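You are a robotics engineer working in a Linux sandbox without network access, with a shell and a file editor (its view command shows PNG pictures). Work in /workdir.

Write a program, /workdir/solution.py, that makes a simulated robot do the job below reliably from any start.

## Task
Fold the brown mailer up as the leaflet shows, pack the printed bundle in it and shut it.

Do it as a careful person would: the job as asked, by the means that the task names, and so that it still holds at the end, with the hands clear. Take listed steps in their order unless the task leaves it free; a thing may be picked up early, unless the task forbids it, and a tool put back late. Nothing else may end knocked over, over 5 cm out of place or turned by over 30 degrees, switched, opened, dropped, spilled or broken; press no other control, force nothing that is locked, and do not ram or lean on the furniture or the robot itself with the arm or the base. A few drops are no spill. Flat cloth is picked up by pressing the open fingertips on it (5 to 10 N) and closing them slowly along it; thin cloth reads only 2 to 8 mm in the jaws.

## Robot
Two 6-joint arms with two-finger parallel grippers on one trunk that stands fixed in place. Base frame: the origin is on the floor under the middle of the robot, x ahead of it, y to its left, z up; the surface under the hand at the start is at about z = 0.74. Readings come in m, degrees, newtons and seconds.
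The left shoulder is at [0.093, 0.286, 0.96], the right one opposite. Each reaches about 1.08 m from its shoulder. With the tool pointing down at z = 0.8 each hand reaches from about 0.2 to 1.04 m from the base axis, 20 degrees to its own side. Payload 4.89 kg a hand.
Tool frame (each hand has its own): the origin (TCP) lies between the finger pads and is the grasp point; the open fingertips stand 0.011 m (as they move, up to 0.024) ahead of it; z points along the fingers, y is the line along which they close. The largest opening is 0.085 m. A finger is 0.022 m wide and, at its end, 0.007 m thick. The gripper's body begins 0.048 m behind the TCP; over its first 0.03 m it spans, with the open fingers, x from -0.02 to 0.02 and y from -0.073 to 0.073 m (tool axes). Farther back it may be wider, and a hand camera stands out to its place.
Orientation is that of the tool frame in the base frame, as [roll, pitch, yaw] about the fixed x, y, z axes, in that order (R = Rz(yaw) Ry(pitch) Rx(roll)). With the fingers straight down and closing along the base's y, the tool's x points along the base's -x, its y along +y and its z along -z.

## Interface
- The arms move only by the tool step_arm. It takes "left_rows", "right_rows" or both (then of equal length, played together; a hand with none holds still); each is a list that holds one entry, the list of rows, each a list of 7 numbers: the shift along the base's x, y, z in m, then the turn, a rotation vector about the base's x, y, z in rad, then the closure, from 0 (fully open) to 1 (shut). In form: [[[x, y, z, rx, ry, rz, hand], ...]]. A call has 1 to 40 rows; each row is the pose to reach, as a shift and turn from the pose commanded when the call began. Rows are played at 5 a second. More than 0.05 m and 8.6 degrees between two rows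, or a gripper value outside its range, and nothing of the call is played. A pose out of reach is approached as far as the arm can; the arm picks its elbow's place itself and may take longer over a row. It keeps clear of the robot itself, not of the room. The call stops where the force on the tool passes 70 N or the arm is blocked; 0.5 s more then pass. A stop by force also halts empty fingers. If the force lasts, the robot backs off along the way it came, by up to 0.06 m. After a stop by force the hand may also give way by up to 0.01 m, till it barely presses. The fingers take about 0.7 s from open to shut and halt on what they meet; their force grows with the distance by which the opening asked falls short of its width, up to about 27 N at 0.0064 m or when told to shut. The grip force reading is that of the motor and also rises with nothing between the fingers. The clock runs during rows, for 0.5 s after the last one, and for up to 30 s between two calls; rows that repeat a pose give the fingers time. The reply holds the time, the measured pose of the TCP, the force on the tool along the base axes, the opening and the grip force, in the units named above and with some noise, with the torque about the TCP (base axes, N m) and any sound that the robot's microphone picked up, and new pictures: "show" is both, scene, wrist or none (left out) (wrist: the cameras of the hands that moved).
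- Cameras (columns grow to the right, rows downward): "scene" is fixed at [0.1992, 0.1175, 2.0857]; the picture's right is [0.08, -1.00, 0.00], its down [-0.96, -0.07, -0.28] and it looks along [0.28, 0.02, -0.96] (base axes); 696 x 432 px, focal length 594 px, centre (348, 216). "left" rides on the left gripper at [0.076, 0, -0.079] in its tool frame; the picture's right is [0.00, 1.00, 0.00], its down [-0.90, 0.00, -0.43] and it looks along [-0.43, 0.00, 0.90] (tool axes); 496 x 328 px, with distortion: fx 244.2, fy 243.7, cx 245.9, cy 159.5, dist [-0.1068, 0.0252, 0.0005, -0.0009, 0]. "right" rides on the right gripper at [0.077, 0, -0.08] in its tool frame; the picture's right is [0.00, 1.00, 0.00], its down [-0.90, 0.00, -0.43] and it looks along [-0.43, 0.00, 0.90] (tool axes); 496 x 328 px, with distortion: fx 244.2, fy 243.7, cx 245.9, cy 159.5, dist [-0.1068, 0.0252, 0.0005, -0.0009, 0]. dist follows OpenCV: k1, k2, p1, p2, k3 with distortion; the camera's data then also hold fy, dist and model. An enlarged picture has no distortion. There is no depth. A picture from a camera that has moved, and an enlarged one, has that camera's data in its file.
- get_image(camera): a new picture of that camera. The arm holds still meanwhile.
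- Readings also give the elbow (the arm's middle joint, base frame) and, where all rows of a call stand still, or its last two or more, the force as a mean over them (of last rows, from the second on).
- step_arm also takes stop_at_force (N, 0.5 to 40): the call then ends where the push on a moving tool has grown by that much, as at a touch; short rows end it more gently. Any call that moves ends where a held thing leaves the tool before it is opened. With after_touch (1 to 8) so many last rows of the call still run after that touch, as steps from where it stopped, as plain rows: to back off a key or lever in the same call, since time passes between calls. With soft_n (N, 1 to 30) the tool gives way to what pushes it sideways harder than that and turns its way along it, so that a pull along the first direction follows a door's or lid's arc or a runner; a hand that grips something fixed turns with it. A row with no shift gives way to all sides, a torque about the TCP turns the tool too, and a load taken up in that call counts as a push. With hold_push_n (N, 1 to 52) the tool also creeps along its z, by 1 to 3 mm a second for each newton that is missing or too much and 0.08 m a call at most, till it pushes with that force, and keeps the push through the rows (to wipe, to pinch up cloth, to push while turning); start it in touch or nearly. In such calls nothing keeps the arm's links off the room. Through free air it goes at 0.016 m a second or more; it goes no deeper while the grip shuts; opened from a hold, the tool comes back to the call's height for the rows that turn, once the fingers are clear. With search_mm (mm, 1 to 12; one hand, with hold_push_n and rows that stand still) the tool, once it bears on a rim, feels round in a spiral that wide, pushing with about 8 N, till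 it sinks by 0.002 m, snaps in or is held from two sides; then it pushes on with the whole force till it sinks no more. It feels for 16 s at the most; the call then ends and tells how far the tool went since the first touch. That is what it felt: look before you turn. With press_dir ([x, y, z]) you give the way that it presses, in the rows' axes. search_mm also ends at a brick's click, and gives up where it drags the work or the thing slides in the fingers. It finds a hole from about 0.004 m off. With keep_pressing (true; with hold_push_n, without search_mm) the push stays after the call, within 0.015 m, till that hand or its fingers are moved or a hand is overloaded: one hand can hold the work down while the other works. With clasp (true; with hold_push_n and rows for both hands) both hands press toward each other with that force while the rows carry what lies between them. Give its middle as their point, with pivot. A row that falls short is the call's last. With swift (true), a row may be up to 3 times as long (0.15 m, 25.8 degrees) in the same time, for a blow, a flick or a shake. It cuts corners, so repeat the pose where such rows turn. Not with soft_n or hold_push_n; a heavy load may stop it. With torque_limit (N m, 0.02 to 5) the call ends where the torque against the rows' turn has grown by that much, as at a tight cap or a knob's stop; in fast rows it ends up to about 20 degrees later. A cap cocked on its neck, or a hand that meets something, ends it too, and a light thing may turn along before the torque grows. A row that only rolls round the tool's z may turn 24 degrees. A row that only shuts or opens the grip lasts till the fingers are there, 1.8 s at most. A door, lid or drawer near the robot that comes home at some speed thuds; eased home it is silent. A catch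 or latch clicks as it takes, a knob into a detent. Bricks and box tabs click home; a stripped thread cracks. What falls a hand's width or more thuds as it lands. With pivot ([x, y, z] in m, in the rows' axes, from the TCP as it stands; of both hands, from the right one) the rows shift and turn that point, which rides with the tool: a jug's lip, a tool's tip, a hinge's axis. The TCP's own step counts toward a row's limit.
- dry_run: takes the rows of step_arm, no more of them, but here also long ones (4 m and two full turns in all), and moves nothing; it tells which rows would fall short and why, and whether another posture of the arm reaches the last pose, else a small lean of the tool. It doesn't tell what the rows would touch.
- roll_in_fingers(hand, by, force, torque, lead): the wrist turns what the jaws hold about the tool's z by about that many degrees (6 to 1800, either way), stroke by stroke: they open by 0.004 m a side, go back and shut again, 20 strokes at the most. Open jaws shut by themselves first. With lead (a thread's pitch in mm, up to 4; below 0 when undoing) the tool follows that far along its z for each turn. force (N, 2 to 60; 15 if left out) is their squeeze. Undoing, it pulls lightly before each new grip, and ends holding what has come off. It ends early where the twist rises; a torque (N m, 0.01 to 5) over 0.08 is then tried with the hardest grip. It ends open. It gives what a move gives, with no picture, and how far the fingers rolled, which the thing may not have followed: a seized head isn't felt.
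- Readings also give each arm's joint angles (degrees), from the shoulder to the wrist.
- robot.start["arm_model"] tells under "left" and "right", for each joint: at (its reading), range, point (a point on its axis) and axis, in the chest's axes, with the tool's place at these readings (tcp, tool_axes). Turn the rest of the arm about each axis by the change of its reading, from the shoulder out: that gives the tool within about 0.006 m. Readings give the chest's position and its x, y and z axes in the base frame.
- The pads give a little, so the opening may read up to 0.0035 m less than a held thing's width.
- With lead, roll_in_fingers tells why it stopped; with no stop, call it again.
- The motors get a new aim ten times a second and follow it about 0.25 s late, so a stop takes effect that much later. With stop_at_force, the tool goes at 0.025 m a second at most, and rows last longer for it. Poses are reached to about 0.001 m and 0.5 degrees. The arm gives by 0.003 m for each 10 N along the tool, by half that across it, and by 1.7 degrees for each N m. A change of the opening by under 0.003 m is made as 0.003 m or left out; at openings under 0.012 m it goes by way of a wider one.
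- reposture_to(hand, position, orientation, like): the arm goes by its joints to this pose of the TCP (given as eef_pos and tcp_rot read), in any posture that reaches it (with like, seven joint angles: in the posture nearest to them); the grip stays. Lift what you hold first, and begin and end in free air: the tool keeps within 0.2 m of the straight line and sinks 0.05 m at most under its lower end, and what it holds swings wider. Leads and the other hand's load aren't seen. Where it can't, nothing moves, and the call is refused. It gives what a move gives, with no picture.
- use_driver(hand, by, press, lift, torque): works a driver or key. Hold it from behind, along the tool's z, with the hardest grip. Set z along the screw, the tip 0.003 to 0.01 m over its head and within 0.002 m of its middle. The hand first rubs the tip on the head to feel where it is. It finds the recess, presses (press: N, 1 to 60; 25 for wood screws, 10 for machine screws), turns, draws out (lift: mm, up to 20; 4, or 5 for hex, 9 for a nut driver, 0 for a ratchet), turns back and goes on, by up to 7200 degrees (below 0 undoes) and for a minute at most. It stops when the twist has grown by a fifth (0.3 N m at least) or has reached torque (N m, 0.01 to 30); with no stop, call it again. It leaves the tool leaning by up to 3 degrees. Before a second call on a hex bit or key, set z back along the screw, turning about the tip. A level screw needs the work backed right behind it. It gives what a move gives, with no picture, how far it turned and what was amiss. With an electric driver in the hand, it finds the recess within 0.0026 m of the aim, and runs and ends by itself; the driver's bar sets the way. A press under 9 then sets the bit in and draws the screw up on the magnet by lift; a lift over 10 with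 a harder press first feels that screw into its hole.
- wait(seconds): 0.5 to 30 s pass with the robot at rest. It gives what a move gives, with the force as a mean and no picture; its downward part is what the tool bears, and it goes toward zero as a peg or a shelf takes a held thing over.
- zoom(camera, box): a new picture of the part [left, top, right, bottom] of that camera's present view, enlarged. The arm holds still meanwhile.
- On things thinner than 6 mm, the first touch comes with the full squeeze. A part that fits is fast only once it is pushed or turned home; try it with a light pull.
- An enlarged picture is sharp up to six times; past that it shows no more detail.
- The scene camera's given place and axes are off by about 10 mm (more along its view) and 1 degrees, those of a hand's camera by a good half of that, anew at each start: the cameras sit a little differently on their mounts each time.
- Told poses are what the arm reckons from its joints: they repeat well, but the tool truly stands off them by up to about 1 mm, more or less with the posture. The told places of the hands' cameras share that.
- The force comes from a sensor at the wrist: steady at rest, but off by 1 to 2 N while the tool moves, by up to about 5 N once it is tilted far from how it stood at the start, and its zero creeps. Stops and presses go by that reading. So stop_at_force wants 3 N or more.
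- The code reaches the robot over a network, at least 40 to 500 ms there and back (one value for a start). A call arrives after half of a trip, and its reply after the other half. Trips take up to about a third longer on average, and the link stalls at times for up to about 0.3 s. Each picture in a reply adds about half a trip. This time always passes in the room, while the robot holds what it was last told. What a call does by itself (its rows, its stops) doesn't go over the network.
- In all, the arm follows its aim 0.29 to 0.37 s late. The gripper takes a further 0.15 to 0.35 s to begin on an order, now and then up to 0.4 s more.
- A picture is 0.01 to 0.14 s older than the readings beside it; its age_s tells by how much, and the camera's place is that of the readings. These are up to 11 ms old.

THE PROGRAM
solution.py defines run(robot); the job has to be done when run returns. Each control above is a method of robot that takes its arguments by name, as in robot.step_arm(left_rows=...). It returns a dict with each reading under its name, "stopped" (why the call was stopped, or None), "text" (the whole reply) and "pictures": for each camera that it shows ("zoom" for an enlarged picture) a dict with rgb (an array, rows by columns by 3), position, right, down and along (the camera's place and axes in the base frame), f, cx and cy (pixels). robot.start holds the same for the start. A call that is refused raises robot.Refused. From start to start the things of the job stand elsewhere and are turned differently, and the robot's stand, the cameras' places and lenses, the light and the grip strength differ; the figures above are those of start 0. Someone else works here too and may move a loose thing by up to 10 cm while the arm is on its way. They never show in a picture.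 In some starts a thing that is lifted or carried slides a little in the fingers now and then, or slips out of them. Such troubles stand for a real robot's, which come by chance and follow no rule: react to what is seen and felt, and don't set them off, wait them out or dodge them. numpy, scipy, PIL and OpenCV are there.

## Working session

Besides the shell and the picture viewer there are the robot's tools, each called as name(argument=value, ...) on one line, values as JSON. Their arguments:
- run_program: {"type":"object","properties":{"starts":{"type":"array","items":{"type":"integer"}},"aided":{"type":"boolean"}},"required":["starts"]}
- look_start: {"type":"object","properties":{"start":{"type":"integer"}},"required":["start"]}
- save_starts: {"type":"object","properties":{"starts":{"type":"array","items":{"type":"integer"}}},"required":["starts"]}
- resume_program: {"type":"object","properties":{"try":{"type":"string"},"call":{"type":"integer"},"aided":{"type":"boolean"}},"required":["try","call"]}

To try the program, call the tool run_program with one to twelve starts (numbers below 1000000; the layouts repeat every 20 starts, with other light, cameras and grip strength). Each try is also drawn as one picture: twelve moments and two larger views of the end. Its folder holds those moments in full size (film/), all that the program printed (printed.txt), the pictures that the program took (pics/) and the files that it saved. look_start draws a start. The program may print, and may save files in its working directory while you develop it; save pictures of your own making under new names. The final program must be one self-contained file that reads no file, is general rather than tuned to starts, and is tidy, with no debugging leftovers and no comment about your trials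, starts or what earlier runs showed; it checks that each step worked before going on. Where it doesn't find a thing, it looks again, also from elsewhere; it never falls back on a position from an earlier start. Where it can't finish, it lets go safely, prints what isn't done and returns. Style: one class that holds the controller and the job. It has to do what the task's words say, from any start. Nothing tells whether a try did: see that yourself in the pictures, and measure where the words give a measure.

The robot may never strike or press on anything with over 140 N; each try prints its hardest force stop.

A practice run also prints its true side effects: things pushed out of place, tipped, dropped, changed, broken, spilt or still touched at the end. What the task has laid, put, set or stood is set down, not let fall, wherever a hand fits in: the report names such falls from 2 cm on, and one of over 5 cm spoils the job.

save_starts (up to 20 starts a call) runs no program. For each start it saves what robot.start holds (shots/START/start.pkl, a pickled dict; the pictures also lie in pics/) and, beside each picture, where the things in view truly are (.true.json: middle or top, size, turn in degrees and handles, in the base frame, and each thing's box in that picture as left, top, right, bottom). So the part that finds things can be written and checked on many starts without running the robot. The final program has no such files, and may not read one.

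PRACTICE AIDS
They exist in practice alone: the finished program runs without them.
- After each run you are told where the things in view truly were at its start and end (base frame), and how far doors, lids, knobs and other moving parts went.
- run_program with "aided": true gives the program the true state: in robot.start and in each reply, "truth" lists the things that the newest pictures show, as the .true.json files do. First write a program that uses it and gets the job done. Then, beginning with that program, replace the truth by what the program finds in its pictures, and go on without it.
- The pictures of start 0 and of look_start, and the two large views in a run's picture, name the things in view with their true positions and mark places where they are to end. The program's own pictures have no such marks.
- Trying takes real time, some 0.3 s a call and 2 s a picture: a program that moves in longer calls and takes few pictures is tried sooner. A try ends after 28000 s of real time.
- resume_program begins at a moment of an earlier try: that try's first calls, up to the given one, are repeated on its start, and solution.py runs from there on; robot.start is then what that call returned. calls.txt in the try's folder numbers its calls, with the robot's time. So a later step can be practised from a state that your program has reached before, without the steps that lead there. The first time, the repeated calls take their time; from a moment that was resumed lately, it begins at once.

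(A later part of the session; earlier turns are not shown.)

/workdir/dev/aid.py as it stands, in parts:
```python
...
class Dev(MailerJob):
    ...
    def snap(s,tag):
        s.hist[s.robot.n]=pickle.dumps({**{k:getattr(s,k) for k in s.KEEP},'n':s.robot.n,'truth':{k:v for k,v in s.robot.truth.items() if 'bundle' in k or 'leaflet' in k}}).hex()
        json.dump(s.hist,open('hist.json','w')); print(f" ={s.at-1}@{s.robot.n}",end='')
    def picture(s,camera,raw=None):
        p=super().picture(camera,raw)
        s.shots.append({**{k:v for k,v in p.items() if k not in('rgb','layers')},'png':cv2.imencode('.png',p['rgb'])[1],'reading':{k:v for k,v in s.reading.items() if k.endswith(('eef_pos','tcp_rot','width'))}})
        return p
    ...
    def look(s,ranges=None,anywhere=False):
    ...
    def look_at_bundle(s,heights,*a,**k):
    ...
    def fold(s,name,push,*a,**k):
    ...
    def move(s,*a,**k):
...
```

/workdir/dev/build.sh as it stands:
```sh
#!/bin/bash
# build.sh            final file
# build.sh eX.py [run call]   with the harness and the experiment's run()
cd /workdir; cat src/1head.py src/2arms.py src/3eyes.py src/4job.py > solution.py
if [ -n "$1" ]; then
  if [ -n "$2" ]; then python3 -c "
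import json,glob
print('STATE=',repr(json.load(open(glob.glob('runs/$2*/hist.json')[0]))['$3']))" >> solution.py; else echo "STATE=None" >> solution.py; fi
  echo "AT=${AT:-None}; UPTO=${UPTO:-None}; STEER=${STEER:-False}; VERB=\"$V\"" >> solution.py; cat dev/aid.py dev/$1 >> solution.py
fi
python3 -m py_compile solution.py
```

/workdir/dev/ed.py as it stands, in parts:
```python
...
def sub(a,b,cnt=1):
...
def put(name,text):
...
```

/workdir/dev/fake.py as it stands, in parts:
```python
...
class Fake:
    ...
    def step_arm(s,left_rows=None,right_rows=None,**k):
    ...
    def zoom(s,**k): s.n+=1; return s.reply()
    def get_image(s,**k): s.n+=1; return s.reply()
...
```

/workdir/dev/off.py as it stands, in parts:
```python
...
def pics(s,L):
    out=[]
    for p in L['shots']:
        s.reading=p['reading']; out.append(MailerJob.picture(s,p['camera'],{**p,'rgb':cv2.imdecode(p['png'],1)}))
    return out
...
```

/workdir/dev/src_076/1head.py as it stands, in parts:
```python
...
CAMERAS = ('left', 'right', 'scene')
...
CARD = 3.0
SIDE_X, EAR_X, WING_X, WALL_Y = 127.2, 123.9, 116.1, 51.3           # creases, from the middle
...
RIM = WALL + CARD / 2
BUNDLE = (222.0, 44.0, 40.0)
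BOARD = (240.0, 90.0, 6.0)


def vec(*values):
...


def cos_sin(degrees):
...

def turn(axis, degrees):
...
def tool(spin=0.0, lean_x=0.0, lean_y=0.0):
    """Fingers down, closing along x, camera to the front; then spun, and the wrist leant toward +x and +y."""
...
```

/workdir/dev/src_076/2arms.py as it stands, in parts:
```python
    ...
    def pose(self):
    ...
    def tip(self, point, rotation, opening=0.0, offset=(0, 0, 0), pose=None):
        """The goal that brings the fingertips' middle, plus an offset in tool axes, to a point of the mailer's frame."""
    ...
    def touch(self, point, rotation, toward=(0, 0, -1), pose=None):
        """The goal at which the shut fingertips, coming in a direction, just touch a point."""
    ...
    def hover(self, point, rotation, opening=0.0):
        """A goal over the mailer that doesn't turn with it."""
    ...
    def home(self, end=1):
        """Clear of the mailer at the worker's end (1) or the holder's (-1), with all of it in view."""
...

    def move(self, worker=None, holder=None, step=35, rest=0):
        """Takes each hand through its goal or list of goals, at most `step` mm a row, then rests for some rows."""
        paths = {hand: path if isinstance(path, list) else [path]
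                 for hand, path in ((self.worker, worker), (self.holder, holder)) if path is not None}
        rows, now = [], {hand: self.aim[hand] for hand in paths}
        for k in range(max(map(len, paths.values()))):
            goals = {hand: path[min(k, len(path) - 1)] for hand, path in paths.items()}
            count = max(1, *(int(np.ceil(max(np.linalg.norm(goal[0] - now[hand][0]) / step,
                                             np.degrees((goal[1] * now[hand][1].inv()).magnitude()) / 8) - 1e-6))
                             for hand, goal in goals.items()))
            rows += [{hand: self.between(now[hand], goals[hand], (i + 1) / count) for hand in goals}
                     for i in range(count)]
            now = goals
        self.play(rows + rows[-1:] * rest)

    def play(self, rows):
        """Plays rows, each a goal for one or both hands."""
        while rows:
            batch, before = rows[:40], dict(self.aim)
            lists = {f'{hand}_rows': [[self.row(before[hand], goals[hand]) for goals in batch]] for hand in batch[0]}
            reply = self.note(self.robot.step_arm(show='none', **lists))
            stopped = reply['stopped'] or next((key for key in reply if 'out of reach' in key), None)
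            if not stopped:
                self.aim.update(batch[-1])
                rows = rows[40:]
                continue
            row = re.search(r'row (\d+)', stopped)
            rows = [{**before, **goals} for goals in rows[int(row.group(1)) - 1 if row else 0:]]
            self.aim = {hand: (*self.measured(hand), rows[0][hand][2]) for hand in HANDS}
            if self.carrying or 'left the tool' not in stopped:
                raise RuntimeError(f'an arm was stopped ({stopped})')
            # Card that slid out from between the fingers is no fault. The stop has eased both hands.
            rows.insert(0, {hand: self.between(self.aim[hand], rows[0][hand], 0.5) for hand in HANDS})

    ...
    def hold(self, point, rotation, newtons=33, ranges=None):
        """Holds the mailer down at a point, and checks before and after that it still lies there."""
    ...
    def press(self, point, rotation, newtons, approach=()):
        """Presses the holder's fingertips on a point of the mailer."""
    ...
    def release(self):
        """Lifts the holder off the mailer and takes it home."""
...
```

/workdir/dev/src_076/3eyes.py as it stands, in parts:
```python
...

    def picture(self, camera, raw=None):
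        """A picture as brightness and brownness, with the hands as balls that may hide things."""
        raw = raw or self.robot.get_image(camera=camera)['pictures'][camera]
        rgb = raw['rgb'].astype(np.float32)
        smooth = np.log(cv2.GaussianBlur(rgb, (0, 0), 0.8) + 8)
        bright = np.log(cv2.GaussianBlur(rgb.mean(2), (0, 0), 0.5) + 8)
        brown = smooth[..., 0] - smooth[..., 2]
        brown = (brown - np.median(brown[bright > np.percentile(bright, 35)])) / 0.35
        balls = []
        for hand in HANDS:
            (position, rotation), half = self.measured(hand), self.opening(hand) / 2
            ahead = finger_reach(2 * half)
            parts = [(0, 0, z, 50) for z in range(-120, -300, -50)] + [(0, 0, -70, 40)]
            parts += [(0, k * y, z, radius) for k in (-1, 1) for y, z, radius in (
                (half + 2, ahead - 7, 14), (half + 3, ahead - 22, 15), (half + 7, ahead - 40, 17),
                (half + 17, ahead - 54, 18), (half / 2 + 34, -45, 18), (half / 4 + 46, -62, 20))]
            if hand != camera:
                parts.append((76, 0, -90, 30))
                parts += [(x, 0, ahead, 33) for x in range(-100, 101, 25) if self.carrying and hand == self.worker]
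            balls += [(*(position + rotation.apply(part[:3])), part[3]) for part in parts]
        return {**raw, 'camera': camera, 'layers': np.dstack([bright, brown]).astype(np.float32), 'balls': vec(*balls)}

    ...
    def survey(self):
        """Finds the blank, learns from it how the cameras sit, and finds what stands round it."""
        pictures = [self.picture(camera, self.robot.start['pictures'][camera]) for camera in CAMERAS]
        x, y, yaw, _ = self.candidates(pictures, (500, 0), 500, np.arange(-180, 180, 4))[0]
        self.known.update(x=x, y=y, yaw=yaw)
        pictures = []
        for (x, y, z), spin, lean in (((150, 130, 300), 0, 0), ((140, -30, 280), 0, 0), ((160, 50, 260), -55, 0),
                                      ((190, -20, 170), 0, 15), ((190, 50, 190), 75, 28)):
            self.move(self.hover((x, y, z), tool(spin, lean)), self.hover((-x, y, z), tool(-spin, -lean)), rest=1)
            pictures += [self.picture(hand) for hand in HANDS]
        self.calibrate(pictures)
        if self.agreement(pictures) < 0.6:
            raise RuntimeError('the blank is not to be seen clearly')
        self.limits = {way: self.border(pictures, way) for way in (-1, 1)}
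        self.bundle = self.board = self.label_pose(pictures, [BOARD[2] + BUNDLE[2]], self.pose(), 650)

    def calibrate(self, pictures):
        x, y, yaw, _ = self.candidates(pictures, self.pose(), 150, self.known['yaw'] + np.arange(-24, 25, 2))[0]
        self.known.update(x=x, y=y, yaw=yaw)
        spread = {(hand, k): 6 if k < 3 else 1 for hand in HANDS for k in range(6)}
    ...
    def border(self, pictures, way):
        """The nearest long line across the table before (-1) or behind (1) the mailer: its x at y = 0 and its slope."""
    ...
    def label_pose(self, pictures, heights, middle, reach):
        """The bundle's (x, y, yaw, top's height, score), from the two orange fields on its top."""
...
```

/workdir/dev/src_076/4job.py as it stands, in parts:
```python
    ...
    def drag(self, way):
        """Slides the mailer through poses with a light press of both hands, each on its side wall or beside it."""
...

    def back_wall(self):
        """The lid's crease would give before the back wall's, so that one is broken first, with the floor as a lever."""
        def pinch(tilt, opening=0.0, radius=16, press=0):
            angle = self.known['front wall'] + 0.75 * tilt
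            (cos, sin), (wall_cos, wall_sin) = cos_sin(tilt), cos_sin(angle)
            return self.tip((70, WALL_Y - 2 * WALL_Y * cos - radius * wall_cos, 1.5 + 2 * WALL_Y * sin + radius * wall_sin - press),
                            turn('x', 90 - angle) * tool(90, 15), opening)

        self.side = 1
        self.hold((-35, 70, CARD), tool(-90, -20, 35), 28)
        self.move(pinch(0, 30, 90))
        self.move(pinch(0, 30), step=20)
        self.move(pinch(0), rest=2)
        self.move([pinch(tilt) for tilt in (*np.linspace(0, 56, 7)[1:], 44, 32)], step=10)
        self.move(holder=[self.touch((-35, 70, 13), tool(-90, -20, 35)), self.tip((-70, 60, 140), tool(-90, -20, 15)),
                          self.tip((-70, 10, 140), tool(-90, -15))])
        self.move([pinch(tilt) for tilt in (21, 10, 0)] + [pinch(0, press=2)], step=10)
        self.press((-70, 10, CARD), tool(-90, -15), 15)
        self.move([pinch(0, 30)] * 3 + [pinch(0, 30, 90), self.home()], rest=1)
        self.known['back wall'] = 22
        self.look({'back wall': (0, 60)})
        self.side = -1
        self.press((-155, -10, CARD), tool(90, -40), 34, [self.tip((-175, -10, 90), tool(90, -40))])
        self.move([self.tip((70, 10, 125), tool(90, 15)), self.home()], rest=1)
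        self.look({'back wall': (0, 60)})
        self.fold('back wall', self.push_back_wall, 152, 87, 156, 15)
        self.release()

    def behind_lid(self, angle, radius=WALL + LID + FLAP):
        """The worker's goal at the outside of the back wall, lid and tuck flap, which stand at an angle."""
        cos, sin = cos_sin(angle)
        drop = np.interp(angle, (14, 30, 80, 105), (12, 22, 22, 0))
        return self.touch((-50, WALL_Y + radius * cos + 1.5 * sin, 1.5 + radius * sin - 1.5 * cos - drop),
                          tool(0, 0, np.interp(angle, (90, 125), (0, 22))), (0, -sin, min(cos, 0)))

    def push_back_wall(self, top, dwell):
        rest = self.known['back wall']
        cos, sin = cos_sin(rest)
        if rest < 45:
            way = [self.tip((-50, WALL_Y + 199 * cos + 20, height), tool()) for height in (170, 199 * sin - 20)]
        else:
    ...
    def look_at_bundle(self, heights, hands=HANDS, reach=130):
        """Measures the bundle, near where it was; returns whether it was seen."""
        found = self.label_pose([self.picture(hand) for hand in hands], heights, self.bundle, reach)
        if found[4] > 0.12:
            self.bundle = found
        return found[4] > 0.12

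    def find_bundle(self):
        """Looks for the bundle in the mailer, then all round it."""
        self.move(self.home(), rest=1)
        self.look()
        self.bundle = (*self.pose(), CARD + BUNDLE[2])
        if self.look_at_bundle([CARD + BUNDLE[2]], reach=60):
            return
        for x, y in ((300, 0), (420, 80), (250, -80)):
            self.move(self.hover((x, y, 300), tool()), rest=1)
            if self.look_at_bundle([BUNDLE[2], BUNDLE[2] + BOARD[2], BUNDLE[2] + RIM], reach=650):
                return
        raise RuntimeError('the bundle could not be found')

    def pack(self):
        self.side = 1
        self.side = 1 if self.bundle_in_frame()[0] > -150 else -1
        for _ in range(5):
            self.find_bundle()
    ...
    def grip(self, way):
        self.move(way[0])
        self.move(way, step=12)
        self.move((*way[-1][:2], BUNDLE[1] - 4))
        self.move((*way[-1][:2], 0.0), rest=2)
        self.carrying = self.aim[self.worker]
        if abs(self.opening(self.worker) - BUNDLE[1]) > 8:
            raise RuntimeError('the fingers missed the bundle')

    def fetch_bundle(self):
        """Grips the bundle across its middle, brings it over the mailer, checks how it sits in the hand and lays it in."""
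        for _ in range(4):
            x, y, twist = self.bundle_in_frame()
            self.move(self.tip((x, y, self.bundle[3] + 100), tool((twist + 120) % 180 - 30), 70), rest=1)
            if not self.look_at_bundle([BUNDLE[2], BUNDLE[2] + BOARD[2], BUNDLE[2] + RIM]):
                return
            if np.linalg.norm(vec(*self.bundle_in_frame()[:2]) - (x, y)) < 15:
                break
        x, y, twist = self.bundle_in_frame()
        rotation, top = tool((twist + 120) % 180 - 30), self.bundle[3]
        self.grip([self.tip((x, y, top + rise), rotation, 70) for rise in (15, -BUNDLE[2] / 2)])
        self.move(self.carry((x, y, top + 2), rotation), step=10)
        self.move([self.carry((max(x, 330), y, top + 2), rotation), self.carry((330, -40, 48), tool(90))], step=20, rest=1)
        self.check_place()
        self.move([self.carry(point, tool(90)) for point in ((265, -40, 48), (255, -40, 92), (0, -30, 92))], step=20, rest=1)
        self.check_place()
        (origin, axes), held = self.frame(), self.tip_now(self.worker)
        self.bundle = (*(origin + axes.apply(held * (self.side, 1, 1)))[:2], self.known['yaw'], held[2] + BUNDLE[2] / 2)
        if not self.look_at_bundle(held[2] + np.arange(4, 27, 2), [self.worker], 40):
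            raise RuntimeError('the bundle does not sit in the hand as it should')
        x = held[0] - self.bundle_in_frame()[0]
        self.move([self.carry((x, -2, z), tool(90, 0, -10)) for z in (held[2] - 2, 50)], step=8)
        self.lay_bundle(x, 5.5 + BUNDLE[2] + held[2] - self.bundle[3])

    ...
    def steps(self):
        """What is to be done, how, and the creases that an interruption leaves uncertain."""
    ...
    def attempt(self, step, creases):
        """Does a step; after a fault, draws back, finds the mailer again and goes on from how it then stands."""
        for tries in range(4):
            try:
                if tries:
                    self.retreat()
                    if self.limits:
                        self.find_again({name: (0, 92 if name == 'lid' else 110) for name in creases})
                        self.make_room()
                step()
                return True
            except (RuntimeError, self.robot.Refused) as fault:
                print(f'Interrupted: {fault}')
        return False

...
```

run_program(starts=[101,102,106,112])

```text
start 101: the program ran to its end; ended at 746 s after 356 calls; force stops 0; side effects: none; picture: runs/076_start101/film.png
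truly, at the start (base frame, m): brown mailer middle [0.385, 0.17, 0.741], turned -106.0 degrees; printed bundle middle [0.39, -0.163, 0.766], turned 17.0 degrees; brown mailer inside top [0.389, 0.169, 0.743], turned -106.0 degrees; brown mailer right lid wing middle [0.497, -0.003, 0.741], turned to 0.0 degrees (shut 90.0, open 0.0); bundle board middle [0.39, -0.163, 0.743], turned -73.0 degrees; brown mailer right back ear middle [0.419, 0.008, 0.741], turned to 0.0 degrees (shut 90.0, open 0.0); brown mailer tuck flap middle [0.604, 0.107, 0.741], turned to -0.0 degrees (shut 90.0, open 0.0); mailer leaflet middle [0.785, 0.135, 0.873], turned -109.0 degrees; brown mailer left inner wall middle [0.444, 0.375, 0.741], turned to 0.0 degrees (shut 90.0, open 0.0); brown mailer lid middle [0.534, 0.128, 0.741], turned to -0.0 degrees (shut 90.0, open 0.0); brown mailer left wall top middle [0.436, 0.347, 0.741], turned to 0.0 degrees (shut 90.0, open 0.0); brown mailer left back ear middle [0.499, 0.29, 0.741], turned to 0.0 degrees (shut 90.0, open 0.0); brown mailer right inner wall middle [0.327, -0.035, 0.741], turned to 0.0 degrees (shut 90.0, open 0.0); brown mailer left lid wing middle [0.572, 0.257, 0.741], turned to 0.0 degrees (shut 90.0, open 0.0); brown mailer right wall top middle [0.335, -0.007, 0.741], turned to 0.0 degrees (shut 90.0, open 0.0); brown mailer left outer wall middle [0.428, 0.318, 0.741], turned to -0.0 degrees (shut 90.0, open 0.0)
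truly, at the end (base frame, m): brown mailer left wall top middle [0.478, 0.363, 0.794], turned to 94.7 degrees (shut 90.0, open 0.0); brown mailer right wall top middle [0.47, 0.115, 0.794], turned to 93.9 degrees (shut 90.0, open 0.0); brown mailer left lid wing middle [0.478, 0.356, 0.774], turned to 88.8 degrees (shut 90.0, open 0.0); brown mailer left outer wall middle [0.478, 0.367, 0.768], turned to 89.5 degrees (shut 90.0, open 0.0); brown mailer right lid wing middle [0.471, 0.123, 0.774], turned to 88.8 degrees (shut 90.0, open 0.0); brown mailer right outer wall middle [0.47, 0.112, 0.768], turned to 89.5 degrees (shut 90.0, open 0.0); brown mailer left inner wall middle [0.478, 0.36, 0.768], turned to 84.5 degrees (shut 90.0, open 0.0); brown mailer right inner wall middle [0.47, 0.119, 0.768], turned to 85.3 degrees (shut 90.0, open 0.0); brown mailer lid middle [0.475, 0.239, 0.793], turned to 90.8 degrees (shut 90.0, open 0.0); brown mailer back wall middle [0.525, 0.238, 0.768], turned to 91.1 degrees (shut 90.0, open 0.0); brown mailer tuck flap middle [0.425, 0.241, 0.768], turned to 88.7 degrees (shut 90.0, open 0.0); brown mailer front wall middle [0.422, 0.241, 0.768], turned to 89.3 degrees (shut 90.0, open 0.0); bundle board middle [0.39, -0.163, 0.743], turned -73.0 degrees; mailer leaflet middle [0.785, 0.135, 0.873], turned -109.0 degrees
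truly, parts that move: brown mailer right lid wing turns from 90 (shut) to 0 (open) degrees: 0 at the start, -0.3 to 147.3 on the way, 88.8 at the end; brown mailer right back ear turns from 90 (shut) to 0 (open) degrees: 0 at the start, -28.9 to 150.5 on the way, 89.4 at the end; brown mailer tuck flap turns from 90 (shut) to 0 (open) degrees: -0 at the start, -0.5 to 140.6 on the way, 88.7 at the end; brown mailer left inner wall turns from 90 (shut) to 0 (open) degrees: 0 at the start, -17 to 109.8 on the way, 84.5 at the end; brown mailer lid turns from 90 (shut) to 0 (open) degrees: -0 at the start, -1.4 to 91.5 on the way, 90.8 at the end; brown mailer left wall top turns from 90 (shut) to 0 (open) degrees: 0 at the start, -13 to 98.5 on the way, 94.7 at the end; brown mailer left back ear turns from 90 (shut) to 0 (open) degrees: 0 at the start, -28.9 to 153.6 on the way, 89.4 at the end; brown mailer right inner wall turns from 90 (shut) to 0 (open) degrees: 0 at the start, 0 to 110.1 on the way, 85.3 at the end
The mailer is folded, packed and shut.

start 102: the program ran to its end; ended at 766 s after 354 calls; force stops 0; side effects: none; picture: runs/076_start102/film.png
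truly, at the start (base frame, m): brown mailer middle [0.455, 0.121, 0.741], turned -119.0 degrees; printed bundle middle [0.446, -0.225, 0.766], turned 176.0 degrees; brown mailer inside top [0.459, 0.119, 0.743], turned -119.0 degrees; bundle board middle [0.446, -0.225, 0.743], turned 86.0 degrees; brown mailer right lid wing middle [0.526, -0.072, 0.741], turned to 0.0 degrees (shut 90.0, open 0.0); brown mailer right back ear middle [0.452, -0.044, 0.741], turned to 0.0 degrees (shut 90.0, open 0.0); brown mailer right inner wall middle [0.353, -0.066, 0.741], turned to 0.0 degrees (shut 90.0, open 0.0); brown mailer right wall top middle [0.367, -0.041, 0.741], turned to 0.0 degrees (shut 90.0, open 0.0); brown mailer left inner wall middle [0.557, 0.307, 0.741], turned to 0.0 degrees (shut 90.0, open 0.0); brown mailer right outer wall middle [0.381, -0.014, 0.741], turned to -0.0 degrees (shut 90.0, open 0.0); brown mailer left wall top middle [0.544, 0.282, 0.741], turned to 0.0 degrees (shut 90.0, open 0.0); brown mailer tuck flap middle [0.655, 0.011, 0.741], turned to -0.0 degrees (shut 90.0, open 0.0); brown mailer lid middle [0.591, 0.046, 0.741], turned to -0.0 degrees (shut 90.0, open 0.0); brown mailer left outer wall middle [0.529, 0.256, 0.741], turned to -0.0 degrees (shut 90.0, open 0.0); brown mailer left back ear middle [0.593, 0.212, 0.741], turned to 0.0 degrees (shut 90.0, open 0.0); brown mailer back wall middle [0.524, 0.083, 0.741], turned to -0.0 degrees (shut 90.0, open 0.0)
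truly, at the end (base frame, m): brown mailer left wall top middle [0.482, 0.322, 0.794], turned to 94.7 degrees (shut 90.0, open 0.0); brown mailer right wall top middle [0.477, 0.073, 0.794], turned to 94.3 degrees (shut 90.0, open 0.0); brown mailer left outer wall middle [0.482, 0.325, 0.768], turned to 89.5 degrees (shut 90.0, open 0.0); brown mailer left lid wing middle [0.483, 0.314, 0.773], turned to 88.8 degrees (shut 90.0, open 0.0); brown mailer right outer wall middle [0.476, 0.07, 0.768], turned to 89.5 degrees (shut 90.0, open 0.0); brown mailer right lid wing middle [0.477, 0.081, 0.773], turned to 88.8 degrees (shut 90.0, open 0.0); brown mailer left inner wall middle [0.482, 0.318, 0.768], turned to 84.5 degrees (shut 90.0, open 0.0); brown mailer right inner wall middle [0.477, 0.077, 0.768], turned to 84.9 degrees (shut 90.0, open 0.0); brown mailer lid middle [0.48, 0.197, 0.792], turned to 91.3 degrees (shut 90.0, open 0.0); brown mailer back wall middle [0.53, 0.196, 0.768], turned to 91.2 degrees (shut 90.0, open 0.0); brown mailer front wall middle [0.428, 0.199, 0.768], turned to 89.3 degrees (shut 90.0, open 0.0); brown mailer tuck flap middle [0.431, 0.199, 0.767], turned to 88.2 degrees (shut 90.0, open 0.0); bundle board middle [0.446, -0.225, 0.743], turned 86.0 degrees; mailer leaflet middle [0.826, 0.074, 0.873], turned -100.0 degrees
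truly, parts that move: brown mailer right lid wing turns from 90 (shut) to 0 (open) degrees: 0 at the start, -0.2 to 148.6 on the way, 88.8 at the end; brown mailer right back ear turns from 90 (shut) to 0 (open) degrees: 0 at the start, -31.1 to 152.1 on the way, 89.4 at the end; brown mailer right inner wall turns from 90 (shut) to 0 (open) degrees: 0 at the start, -15.8 to 110.8 on the way, 84.9 at the end; brown mailer right wall top turns from 90 (shut) to 0 (open) degrees: 0 at the start, -12.2 to 98.9 on the way, 94.3 at the end; brown mailer left inner wall turns from 90 (shut) to 0 (open) degrees: 0 at the start, -17.1 to 110.2 on the way, 84.5 at the end; brown mailer right outer wall turns from 90 (shut) to 0 (open) degrees: -0 at the start, -0 to 90.5 on the way, 89.5 at the end; brown mailer left wall top turns from 90 (shut) to 0 (open) degrees: 0 at the start, -12.4 to 98.8 on the way, 94.7 at the end; brown mailer tuck flap turns from 90 (shut) to 0 (open) degrees: -0 at the start, -0 to 143.1 on the way, 88.2 at the end
The mailer is folded, packed and shut.

start 106: the program ran to its end; ended at 724 s after 365 calls; force stops 0; side effects: none; picture: runs/076_start106/film.png
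truly, at the start (base frame, m): brown mailer middle [0.371, 0.221, 0.741], turned -115.0 degrees; printed bundle middle [0.389, -0.19, 0.766], turned -139.0 degrees; brown mailer inside top [0.374, 0.219, 0.743], turned -115.0 degrees; brown mailer tuck flap middle [0.576, 0.124, 0.741], turned to -0.0 degrees (shut 90.0, open 0.0); brown mailer left back ear middle [0.502, 0.321, 0.741], turned to 0.0 degrees (shut 90.0, open 0.0); brown mailer right lid wing middle [0.454, 0.033, 0.741], turned to 0.0 degrees (shut 90.0, open 0.0); brown mailer left wall top middle [0.449, 0.388, 0.741], turned to 0.0 degrees (shut 90.0, open 0.0); brown mailer left inner wall middle [0.461, 0.414, 0.741], turned to 0.0 degrees (shut 90.0, open 0.0); brown mailer left outer wall middle [0.436, 0.36, 0.741], turned to -0.0 degrees (shut 90.0, open 0.0); brown mailer left lid wing middle [0.568, 0.277, 0.741], turned to 0.0 degrees (shut 90.0, open 0.0); mailer leaflet middle [0.787, 0.2, 0.873], turned -82.0 degrees; brown mailer lid middle [0.51, 0.155, 0.741], turned to -0.0 degrees (shut 90.0, open 0.0); brown mailer left front ear middle [0.363, 0.386, 0.741], turned to -0.0 degrees (shut 90.0, open 0.0); brown mailer back wall middle [0.441, 0.188, 0.741], turned to -0.0 degrees (shut 90.0, open 0.0); brown mailer right back ear middle [0.378, 0.056, 0.741], turned to 0.0 degrees (shut 90.0, open 0.0); bundle board middle [0.389, -0.19, 0.743], turned 131.0 degrees
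truly, at the end (base frame, m): brown mailer left wall top middle [0.47, 0.366, 0.794], turned to 94.7 degrees (shut 90.0, open 0.0); brown mailer right wall top middle [0.469, 0.117, 0.794], turned to 93.9 degrees (shut 90.0, open 0.0); brown mailer left lid wing middle [0.47, 0.358, 0.774], turned to 88.8 degrees (shut 90.0, open 0.0); brown mailer left outer wall middle [0.47, 0.369, 0.768], turned to 89.5 degrees (shut 90.0, open 0.0); brown mailer right lid wing middle [0.47, 0.125, 0.774], turned to 89.1 degrees (shut 90.0, open 0.0); brown mailer right outer wall middle [0.469, 0.114, 0.768], turned to 89.5 degrees (shut 90.0, open 0.0); brown mailer left inner wall middle [0.47, 0.362, 0.768], turned to 84.5 degrees (shut 90.0, open 0.0); brown mailer right inner wall middle [0.469, 0.121, 0.768], turned to 85.3 degrees (shut 90.0, open 0.0); brown mailer lid middle [0.47, 0.241, 0.793], turned to 90.8 degrees (shut 90.0, open 0.0); brown mailer back wall middle [0.521, 0.241, 0.768], turned to 91.1 degrees (shut 90.0, open 0.0); brown mailer tuck flap middle [0.421, 0.242, 0.768], turned to 88.8 degrees (shut 90.0, open 0.0); brown mailer front wall middle [0.418, 0.242, 0.768], turned to 89.3 degrees (shut 90.0, open 0.0); bundle board middle [0.389, -0.19, 0.743], turned 131.0 degrees; mailer leaflet middle [0.787, 0.2, 0.873], turned -82.0 degrees
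truly, parts that move: brown mailer tuck flap turns from 90 (shut) to 0 (open) degrees: -0 at the start, -0.2 to 142.9 on the way, 88.8 at the end; brown mailer left back ear turns from 90 (shut) to 0 (open) degrees: 0 at the start, -27.8 to 151 on the way, 89.4 at the end; brown mailer right lid wing turns from 90 (shut) to 0 (open) degrees: 0 at the start, -0.2 to 151.6 on the way, 89.1 at the end; brown mailer left wall top turns from 90 (shut) to 0 (open) degrees: 0 at the start, 0 to 99.1 on the way, 94.7 at the end; brown mailer left inner wall turns from 90 (shut) to 0 (open) degrees: 0 at the start, 0 to 109.7 on the way, 84.5 at the end; brown mailer left outer wall turns from 90 (shut) to 0 (open) degrees: -0 at the start, -0 to 90.5 on the way, 89.5 at the end; brown mailer left lid wing turns from 90 (shut) to 0 (open) degrees: 0 at the start, -0.7 to 147.8 on the way, 88.8 at the end; brown mailer lid turns from 90 (shut) to 0 (open) degrees: -0 at the start, -1.6 to 91.5 on the way, 90.8 at the end
The mailer is folded, packed and shut.

start 112: the program ran to its end; ended at 746 s after 361 calls; force stops 0; side effects: none; picture: runs/076_start112/film.png
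truly, at the start (base frame, m): brown mailer middle [0.365, 0.148, 0.741], turned -118.0 degrees; printed bundle middle [0.488, -0.154, 0.766], turned 165.0 degrees; brown mailer inside top [0.368, 0.147, 0.743], turned -118.0 degrees; brown mailer tuck flap middle [0.565, 0.041, 0.741], turned to -0.0 degrees (shut 90.0, open 0.0); bundle board middle [0.488, -0.154, 0.743], turned 75.0 degrees; mailer leaflet middle [0.736, 0.259, 0.873], turned -77.0 degrees; brown mailer right lid wing middle [0.438, -0.044, 0.741], turned to 0.0 degrees (shut 90.0, open 0.0); brown mailer left inner wall middle [0.465, 0.336, 0.741], turned to 0.0 degrees (shut 90.0, open 0.0); brown mailer lid middle [0.501, 0.076, 0.741], turned to -0.0 degrees (shut 90.0, open 0.0); brown mailer left wall top middle [0.452, 0.311, 0.741], turned to 0.0 degrees (shut 90.0, open 0.0); brown mailer left outer wall middle [0.438, 0.284, 0.741], turned to -0.0 degrees (shut 90.0, open 0.0); brown mailer left back ear middle [0.501, 0.241, 0.741], turned to 0.0 degrees (shut 90.0, open 0.0); brown mailer right back ear middle [0.363, -0.017, 0.741], turned to 0.0 degrees (shut 90.0, open 0.0); brown mailer back wall middle [0.434, 0.112, 0.741], turned to -0.0 degrees (shut 90.0, open 0.0); brown mailer left lid wing middle [0.566, 0.194, 0.741], turned to 0.0 degrees (shut 90.0, open 0.0); brown mailer left front ear middle [0.366, 0.314, 0.741], turned to -0.0 degrees (shut 90.0, open 0.0)
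truly, at the end (base frame, m): brown mailer right wall top middle [0.45, 0.109, 0.794], turned to 94.0 degrees (shut 90.0, open 0.0); brown mailer left wall top middle [0.459, 0.357, 0.794], turned to 94.7 degrees (shut 90.0, open 0.0); brown mailer left outer wall middle [0.459, 0.36, 0.768], turned to 89.5 degrees (shut 90.0, open 0.0); brown mailer right lid wing middle [0.451, 0.116, 0.773], turned to 88.8 degrees (shut 90.0, open 0.0); brown mailer left lid wing middle [0.46, 0.349, 0.773], turned to 88.8 degrees (shut 90.0, open 0.0); brown mailer right outer wall middle [0.45, 0.105, 0.768], turned to 89.5 degrees (shut 90.0, open 0.0); brown mailer right inner wall middle [0.451, 0.113, 0.768], turned to 85.3 degrees (shut 90.0, open 0.0); brown mailer left inner wall middle [0.459, 0.353, 0.768], turned to 84.5 degrees (shut 90.0, open 0.0); brown mailer lid middle [0.455, 0.233, 0.792], turned to 91.2 degrees (shut 90.0, open 0.0); bundle board middle [0.488, -0.154, 0.743], turned 75.0 degrees; brown mailer back wall middle [0.506, 0.231, 0.768], turned to 91.2 degrees (shut 90.0, open 0.0); brown mailer tuck flap middle [0.406, 0.235, 0.767], turned to 88.3 degrees (shut 90.0, open 0.0); brown mailer front wall middle [0.403, 0.235, 0.768], turned to 89.3 degrees (shut 90.0, open 0.0); mailer leaflet middle [0.736, 0.259, 0.873], turned -77.0 degrees
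truly, parts that move: brown mailer tuck flap turns from 90 (shut) to 0 (open) degrees: -0 at the start, -0 to 142.9 on the way, 88.3 at the end; brown mailer right lid wing turns from 90 (shut) to 0 (open) degrees: 0 at the start, -0.1 to 146.9 on the way, 88.8 at the end; brown mailer left inner wall turns from 90 (shut) to 0 (open) degrees: 0 at the start, 0 to 108.6 on the way, 84.5 at the end; brown mailer lid turns from 90 (shut) to 0 (open) degrees: -0 at the start, -1.4 to 91.5 on the way, 91.2 at the end; brown mailer left wall top turns from 90 (shut) to 0 (open) degrees: 0 at the start, 0 to 98.9 on the way, 94.7 at the end; brown mailer left outer wall turns from 90 (shut) to 0 (open) degrees: -0 at the start, -0 to 90.5 on the way, 89.5 at the end; brown mailer left back ear turns from 90 (shut) to 0 (open) degrees: 0 at the start, -28.3 to 152.2 on the way, 89.4 at the end; brown mailer right back ear turns from 90 (shut) to 0 (open) degrees: 0 at the start, -28.3 to 152.1 on the way, 89.4 at the end
The mailer is folded, packed and shut.
```

```bash
cd /workdir; ls runs/00[1-3]*/pics | grep -i zoom | head; ls runs | head -5; ls runs/076_start112/pics | head -20
```

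```text
001_zoom.json
001_zoom.png
002_zoom.json
002_zoom.png
003_zoom.json
003_zoom.png
004_zoom.json
004_zoom.png
005_zoom.json
005_zoom.png
002_start0
003_start4
004_start4
005_start4
006_start4
000_left.json
000_left.png
000_right.json
000_right.png
000_scene.json
000_scene.png
003_left.json
003_left.png
004_right.json
004_right.png
006_left.json
006_left.png
007_right.json
007_right.png
010_left.json
010_left.png
011_right.json
011_right.png
013_left.json
013_left.png
```

View /workdir/runs/076_start112/film.png

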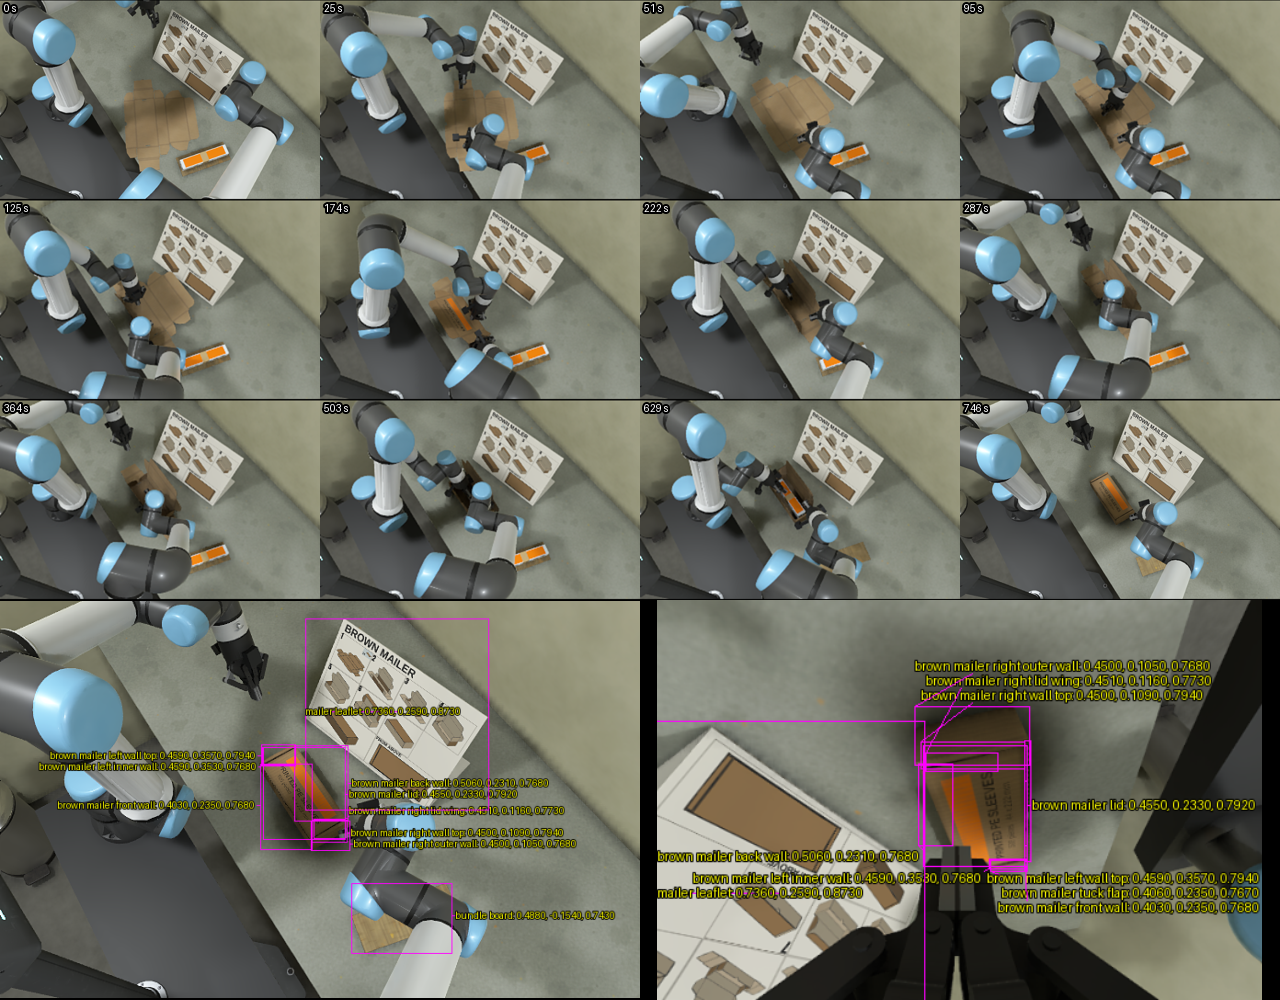

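```bash
cd /workdir && python3 - <<'EOF'
import cv2,glob,numpy as np
fs=sorted(glob.glob('runs/002_start0/pics/*zoom.png'))
ims=[cv2.imread(f) for f in fs]; print([(f[-12:],i.shape) for f,i in zip(fs,ims)])
ims=[cv2.resize(i,(480,int(480*i.shape[0]/i.shape[1]))) for i in ims[:6]]; h=max(i.shape[0] for i in ims)
ims=[cv2.copyMakeBorder(i,0,h-i.shape[0],0,0,0) for i in ims]
while len(ims)%3: ims.append(ims[0]*0)
cv2.imwrite('dev/a.png',np.vstack([np.hstack(ims[i:i+3]) for i in range(0,len(ims),3)]))
EOF
```

```text
[('001_zoom.png', (432, 696, 3)), ('002_zoom.png', (432, 696, 3)), ('003_zoom.png', (432, 696, 3)), ('004_zoom.png', (432, 696, 3)), ('005_zoom.png', (432, 696, 3)), ('006_zoom.png', (432, 696, 3)), ('007_zoom.png', (432, 696, 3))]
```

View /workdir/dev/a.png

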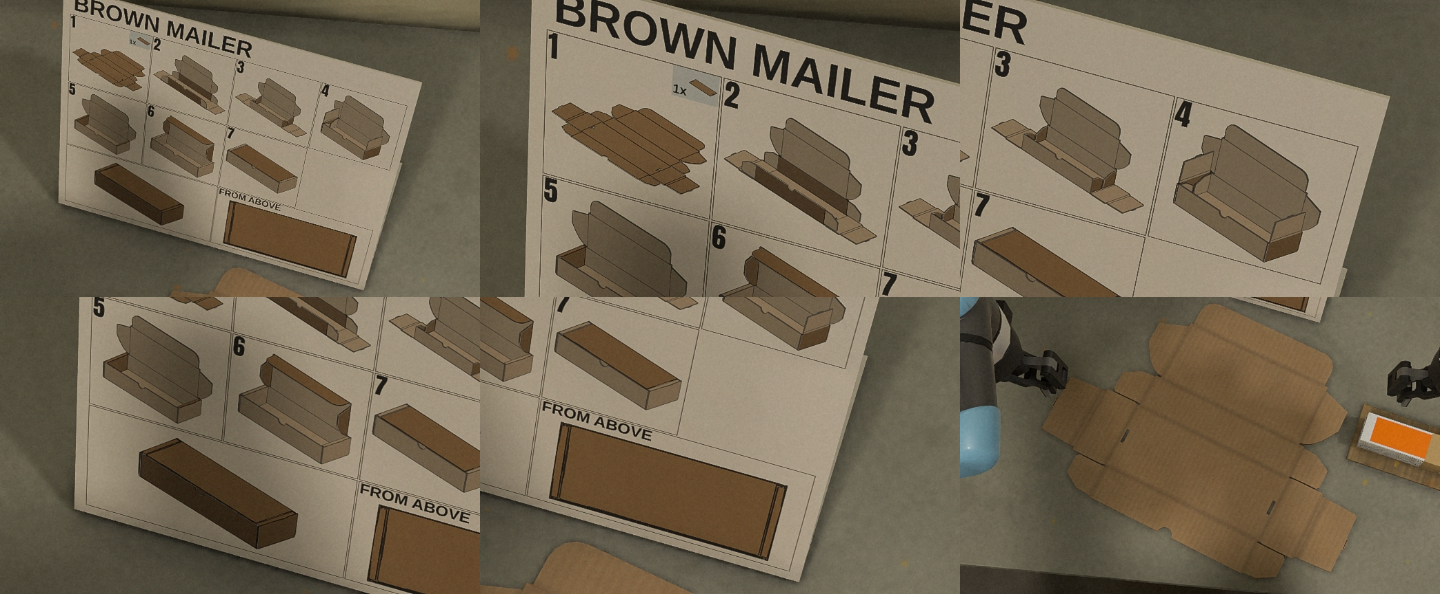

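```bash
cd /workdir && PYTHONPATH=dev python3 - <<'EOF'
from ed import *
# gentle stop
sub('''    def move(self, worker=None, holder=None, step=35, rest=0):''','''    def move(self, worker=None, holder=None, step=35, rest=0, **options):''')
sub("        self.play(rows + rows[-1:] * rest)\n","        self.play(rows + rows[-1:] * rest, options)\n")
sub("    def play(self, rows):\n","    def play(self, rows, options):\n")
sub("self.robot.step_arm(show='none', **lists)","self.robot.step_arm(show='none', **lists, **options)")
sub('''        self.move(way, step=12)
        self.move((*way[-1][:2], BUNDLE[1] - 4))''','''        self.move(way, step=12, stop_at_force=15)
        self.move((*way[-1][:2], BUNDLE[1] - 4))''')
# survey
sub('''    def picture(self, camera, raw=None):''','''    def picture(self, camera):''')
sub('''        raw = raw or self.robot.get_image(camera=camera)['pictures'][camera]
        rgb''','''        return self.prepare(camera, self.robot.get_image(camera=camera)['pictures'][camera])

    def prepare(self, camera, raw):
        rgb''')
sub('''        """A picture as brightness and brownness, with the hands as balls that may hide things."""
        return self.prepare(camera, self.robot.get_image(camera=camera)['pictures'][camera])

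    def prepare(self, camera, raw):
''','''        return self.prepare(camera, self.robot.get_image(camera=camera)['pictures'][camera])

    def prepare(self, camera, raw):
        """A picture as brightness and brownness, with the hands as balls that may hide things."""
''')
sub("pictures = [self.picture(camera, self.robot.start['pictures'][camera]) for camera in CAMERAS]","pictures = [self.picture(camera) for camera in CAMERAS]")
sub('''        self.limits = {way: self.border(pictures, way) for way in (-1, 1)}
        self.bundle = self.board = self.label_pose(pictures, [BOARD[2] + BUNDLE[2]], self.pose(), 650)
''','''        self.limits = {way: self.border(pictures, way) for way in (-1, 1)}
        self.bundle = self.label_pose(pictures, [BOARD[2] + BUNDLE[2]], self.pose(), 650)
        if self.bundle[4] < LABEL_SCORE:
            self.look_round_for_bundle()
        self.board = self.bundle
''')
sub("BOARD = (240.0, 90.0, 6.0)\n","BOARD = (240.0, 90.0, 6.0)                      # on which the bundle lies\nLABEL_SCORE = 0.12                              # the least match that counts as the bundle's label\n")
sub("if found[4] > 0.12:","if found[4] >= LABEL_SCORE:")
sub("return found[4] > 0.12","return found[4] >= LABEL_SCORE")
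put('find_bundle','''
    def find_bundle(self):
        """Looks for the bundle in the mailer, then all round it."""
        self.move(self.home(), rest=1)
        self.look()
        self.bundle = (*self.pose(), CARD + BUNDLE[2])
        if not self.look_at_bundle([CARD + BUNDLE[2]], reach=60):
            self.look_round_for_bundle()

    def look_round_for_bundle(self):
        self.bundle = (*self.pose(), BUNDLE[2])
        for x, y in ((300, 0), (420, 80), (250, -80)):
            self.move(self.hover((x, y, 300), tool()), rest=1)
            if self.look_at_bundle(BUNDLE_TOPS, reach=650):
                return
        raise RuntimeError('the bundle could not be found')
''')
sub("self.look_at_bundle([BUNDLE[2], BUNDLE[2] + BOARD[2], BUNDLE[2] + RIM]):","self.look_at_bundle(BUNDLE_TOPS):")
sub("LABEL_SCORE = 0.12 ","BUNDLE_TOPS = [BUNDLE[2] + below for below in (0, BOARD[2], RIM / 2, RIM)]\nLABEL_SCORE = 0.12 ")
sub("                    if self.limits:\n","                    if self.board:\n")
# back wall
put('back_wall','''
    def back_wall(self):
        spot, rotation = vec(-155, -10, CARD), tool(90, -40)
        if self.known['back wall'] < 10:
            self.break_back_crease()
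            self.side = -1
            self.press(spot, rotation, 34, [self.tip((-175, -10, 90), rotation)])
            self.move([self.tip((70, 10, 125), tool(90, 15)), self.home()], rest=1)
            self.look({'back wall': (0, 60)})
        else:
            self.side = -1
            self.hold(spot, rotation, 34)
        self.fold('back wall', self.push_back_wall, 152, 87, 156, 15)
        self.release()

    def break_back_crease(self):
        """The lid's crease would give before the back wall's, so that one is broken first, with the floor as a lever.

        The mailer would then tip over backward, so it ends held down.
        """
        def pinch(tilt, opening=0.0, radius=16, press=0):
            angle = self.known['front wall'] + 0.75 * tilt
            (cos, sin), (wall_cos, wall_sin) = cos_sin(tilt), cos_sin(angle)
            point = (70, WALL_Y - 2 * WALL_Y * cos - radius * wall_cos, 1.5 + 2 * WALL_Y * sin + radius * wall_sin - press)
            return self.tip(point, turn('x', 90 - angle) * tool(90, 15), opening)

        self.side = 1
        self.hold((-35, 70, CARD), tool(-90, -20, 35), 28)
        self.move(pinch(0, 30, 90))
        self.move(pinch(0, 30), step=20)
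        self.move(pinch(0), rest=2)
        self.move([pinch(tilt) for tilt in (*np.linspace(0, 56, 7)[1:], 44, 32)], step=10)
        self.move(holder=[self.touch((-35, 70, 13), tool(-90, -20, 35)), self.tip((-70, 60, 140), tool(-90, -20, 15)),
                          self.tip((-70, 10, 140), tool(-90, -15))])
        self.move([pinch(tilt) for tilt in (21, 10, 0)] + [pinch(0, press=2)], step=10)
        self.press((-70, 10, CARD), tool(-90, -15), 15)
        self.move([pinch(0, 30)] * 3 + [pinch(0, 30, 90), self.home()], rest=1)
        self.known['back wall'] = 22
        self.look({'back wall': (0, 60)})
''')
s=open('dev/aid.py').read()
s=s.replace('''    def picture(s,camera,raw=None):
        p=super().picture(camera,raw)''','''    def picture(s,camera):
        p=super().picture(camera)''')
open('dev/aid.py','w').write(s)
s=open('dev/off.py').read()
s=s.replace("MailerJob.picture(s,p['camera'],","MailerJob.prepare(s,p['camera'],")
open('dev/off.py','w').write(s)
EOF
cat > dev/e3.py <<'EOF'
# fault injection: the harness slides the mailer and restores the old belief, then the program goes on
import os
def run(robot):
    s=Dev(robot); s.V=VERB
    for k,(n,st,cr) in list(enumerate(s.steps()))[s.at:UPTO]:
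        if k in MOVES:
            old=dict(s.known); s.drag(s.pose()+vec(*MOVES[k])*np.linspace(0,1,7)[1:,None]); print(' <slid',s.pose()-vec(old['x'],old['y'],old['yaw']),end='>'); s.known=old
            s.move(s.home(),s.home(-1),rest=1)
        if not s.attempt(st,cr):
            print('FAIL',s.robot.n,n); [robot.get_image(camera=c) for c in CAMERAS]; return
        s.at=k+1; s.snap(n)
MOVES={8:(-50,60,14),9:(-60,-50,-15),10:(30,80,12),13:(-70,30,-14)}
EOF
dev/build.sh e3.py 074_start44 192
```

```text
(no output)
```

resume_program(try="074_start44", call=192, aided=true)

```text
start 44: the program ran to its end; ended at 614 s after 68 calls; force stops 0; side effects: pk box right dust is still touched; picture: runs/077_start44/film.png
truly, at the start (base frame, m): brown mailer middle [0.452, 0.171, 0.741], turned -97.0 degrees; printed bundle middle [0.529, -0.143, 0.766], turned -156.0 degrees; brown mailer inside top [0.456, 0.17, 0.743], turned -97.0 degrees; brown mailer left inner wall middle [0.479, 0.382, 0.741], turned to 0.0 degrees (shut 90.0, open 0.0); brown mailer left wall top middle [0.476, 0.353, 0.741], turned to 0.0 degrees (shut 90.0, open 0.0); brown mailer left outer wall middle [0.472, 0.324, 0.741], turned to -0.0 degrees (shut 90.0, open 0.0); bundle board middle [0.529, -0.143, 0.743], turned 114.0 degrees; brown mailer left back ear middle [0.547, 0.306, 0.741], turned to 0.0 degrees (shut 90.0, open 0.0); brown mailer left front ear middle [0.395, 0.326, 0.741], turned to -0.0 degrees (shut 90.0, open 0.0); brown mailer right lid wing middle [0.589, 0.017, 0.741], turned to 0.0 degrees (shut 90.0, open 0.0); brown mailer right back ear middle [0.51, 0.016, 0.741], turned to 0.0 degrees (shut 90.0, open 0.0); brown mailer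 right inner wall middle [0.425, -0.04, 0.741], turned to 0.0 degrees (shut 90.0, open 0.0); brown mailer left lid wing middle [0.623, 0.285, 0.741], turned to 0.0 degrees (shut 90.0, open 0.0); brown mailer right wall top middle [0.429, -0.012, 0.741], turned to 0.0 degrees (shut 90.0, open 0.0); brown mailer right outer wall middle [0.433, 0.018, 0.741], turned to -0.0 degrees (shut 90.0, open 0.0); brown mailer back wall middle [0.53, 0.161, 0.741], turned to -0.0 degrees (shut 90.0, open 0.0)
truly, at the end (base frame, m): brown mailer middle [0.518, 0.271, 0.742], turned -74.0 degrees; printed bundle middle [0.532, -0.164, 0.766], turned -165.0 degrees; brown mailer right lid wing middle [0.559, 0.142, 0.815], turned to 5.8 degrees (shut 90.0, open 0.0); brown mailer left lid wing middle [0.487, 0.402, 0.82], turned to -10.2 degrees (shut 90.0, open 0.0); brown mailer right front ear middle [0.523, 0.144, 0.767], turned to 92.1 degrees (shut 90.0, open 0.0); brown mailer right back ear middle [0.58, 0.159, 0.766], turned to 89.0 degrees (shut 90.0, open 0.0); brown mailer right outer wall middle [0.561, 0.123, 0.742], turned to 0.2 degrees (shut 90.0, open 0.0); brown mailer left wall top middle [0.484, 0.39, 0.794], turned to 95.0 degrees (shut 90.0, open 0.0); brown mailer right wall top middle [0.569, 0.094, 0.742], turned to 0.2 degrees (shut 90.0, open 0.0); brown mailer right inner wall middle [0.577, 0.066, 0.742], turned to 0.1 degrees (shut 90.0, open 0.0); brown mailer left inner wall middle [0.485, 0.387, 0.768], turned to 84.2 degrees (shut 90.0, open 0.0); brown mailer left outer wall middle [0.483, 0.393, 0.768], turned to 89.5 degrees (shut 90.0, open 0.0); brown mailer left front ear middle [0.456, 0.382, 0.767], turned to 89.4 degrees (shut 90.0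, open 0.0); brown mailer tuck flap middle [0.461, 0.254, 0.849], turned to -0.8 degrees (shut 90.0, open 0.0); brown mailer lid middle [0.524, 0.272, 0.816], turned to 62.5 degrees (shut 90.0, open 0.0); brown mailer front wall middle [0.468, 0.256, 0.768], turned to 88.4 degrees (shut 90.0, open 0.0)
truly, parts that move: brown mailer left inner wall turns from 90 (shut) to 0 (open) degrees: 0 at the start, -17.6 to 110.6 on the way, 84.2 at the end; brown mailer left wall top turns from 90 (shut) to 0 (open) degrees: 0 at the start, -13.2 to 98.6 on the way, 95 at the end; brown mailer left outer wall turns from 90 (shut) to 0 (open) degrees: -0 at the start, -0 to 90.5 on the way, 89.5 at the end; brown mailer left back ear turns from 90 (shut) to 0 (open) degrees: 0 at the start, -27.8 to 152.4 on the way, 89.4 at the end; brown mailer left front ear turns from 90 (shut) to 0 (open) degrees: -0 at the start, -23.7 to 154.1 on the way, 89.4 at the end; brown mailer right lid wing turns from 90 (shut) to 0 (open) degrees: 0 at the start, 0 to 14.4 on the way, 5.8 at the end; brown mailer right back ear turns from 90 (shut) to 0 (open) degrees: 0 at the start, -27.8 to 150.2 on the way, 89 at the end; brown mailer right inner wall turns from 90 (shut) to 0 (open) degrees: 0 at the start, -0.1 to 0.1 on the way, 0.1 at the end
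 <slid [-49.1  59.6  14. ]> @206 L 2/24!!  moved 53 -> [431.4 228.4 -72.3]Interrupted: the mailer has been moved
Interrupted: the mailer is not to be seen where it was
 @232 L 10/36!!  moved 122 -> [524.6 130.2 -82.7]Interrupted: the mailer is not to be seen where it was
 @243 L 9/37!!  moved 22 -> [534.7 145.7 -77.2] @247  moved 9 -> [538.8 151.2 -74. ] @254 L 9/53!!  moved 48 -> [512.2 259.6 -77. ]Interrupted: the mailer is not to be seen where it was
FAIL 257 lock the right side wall
```

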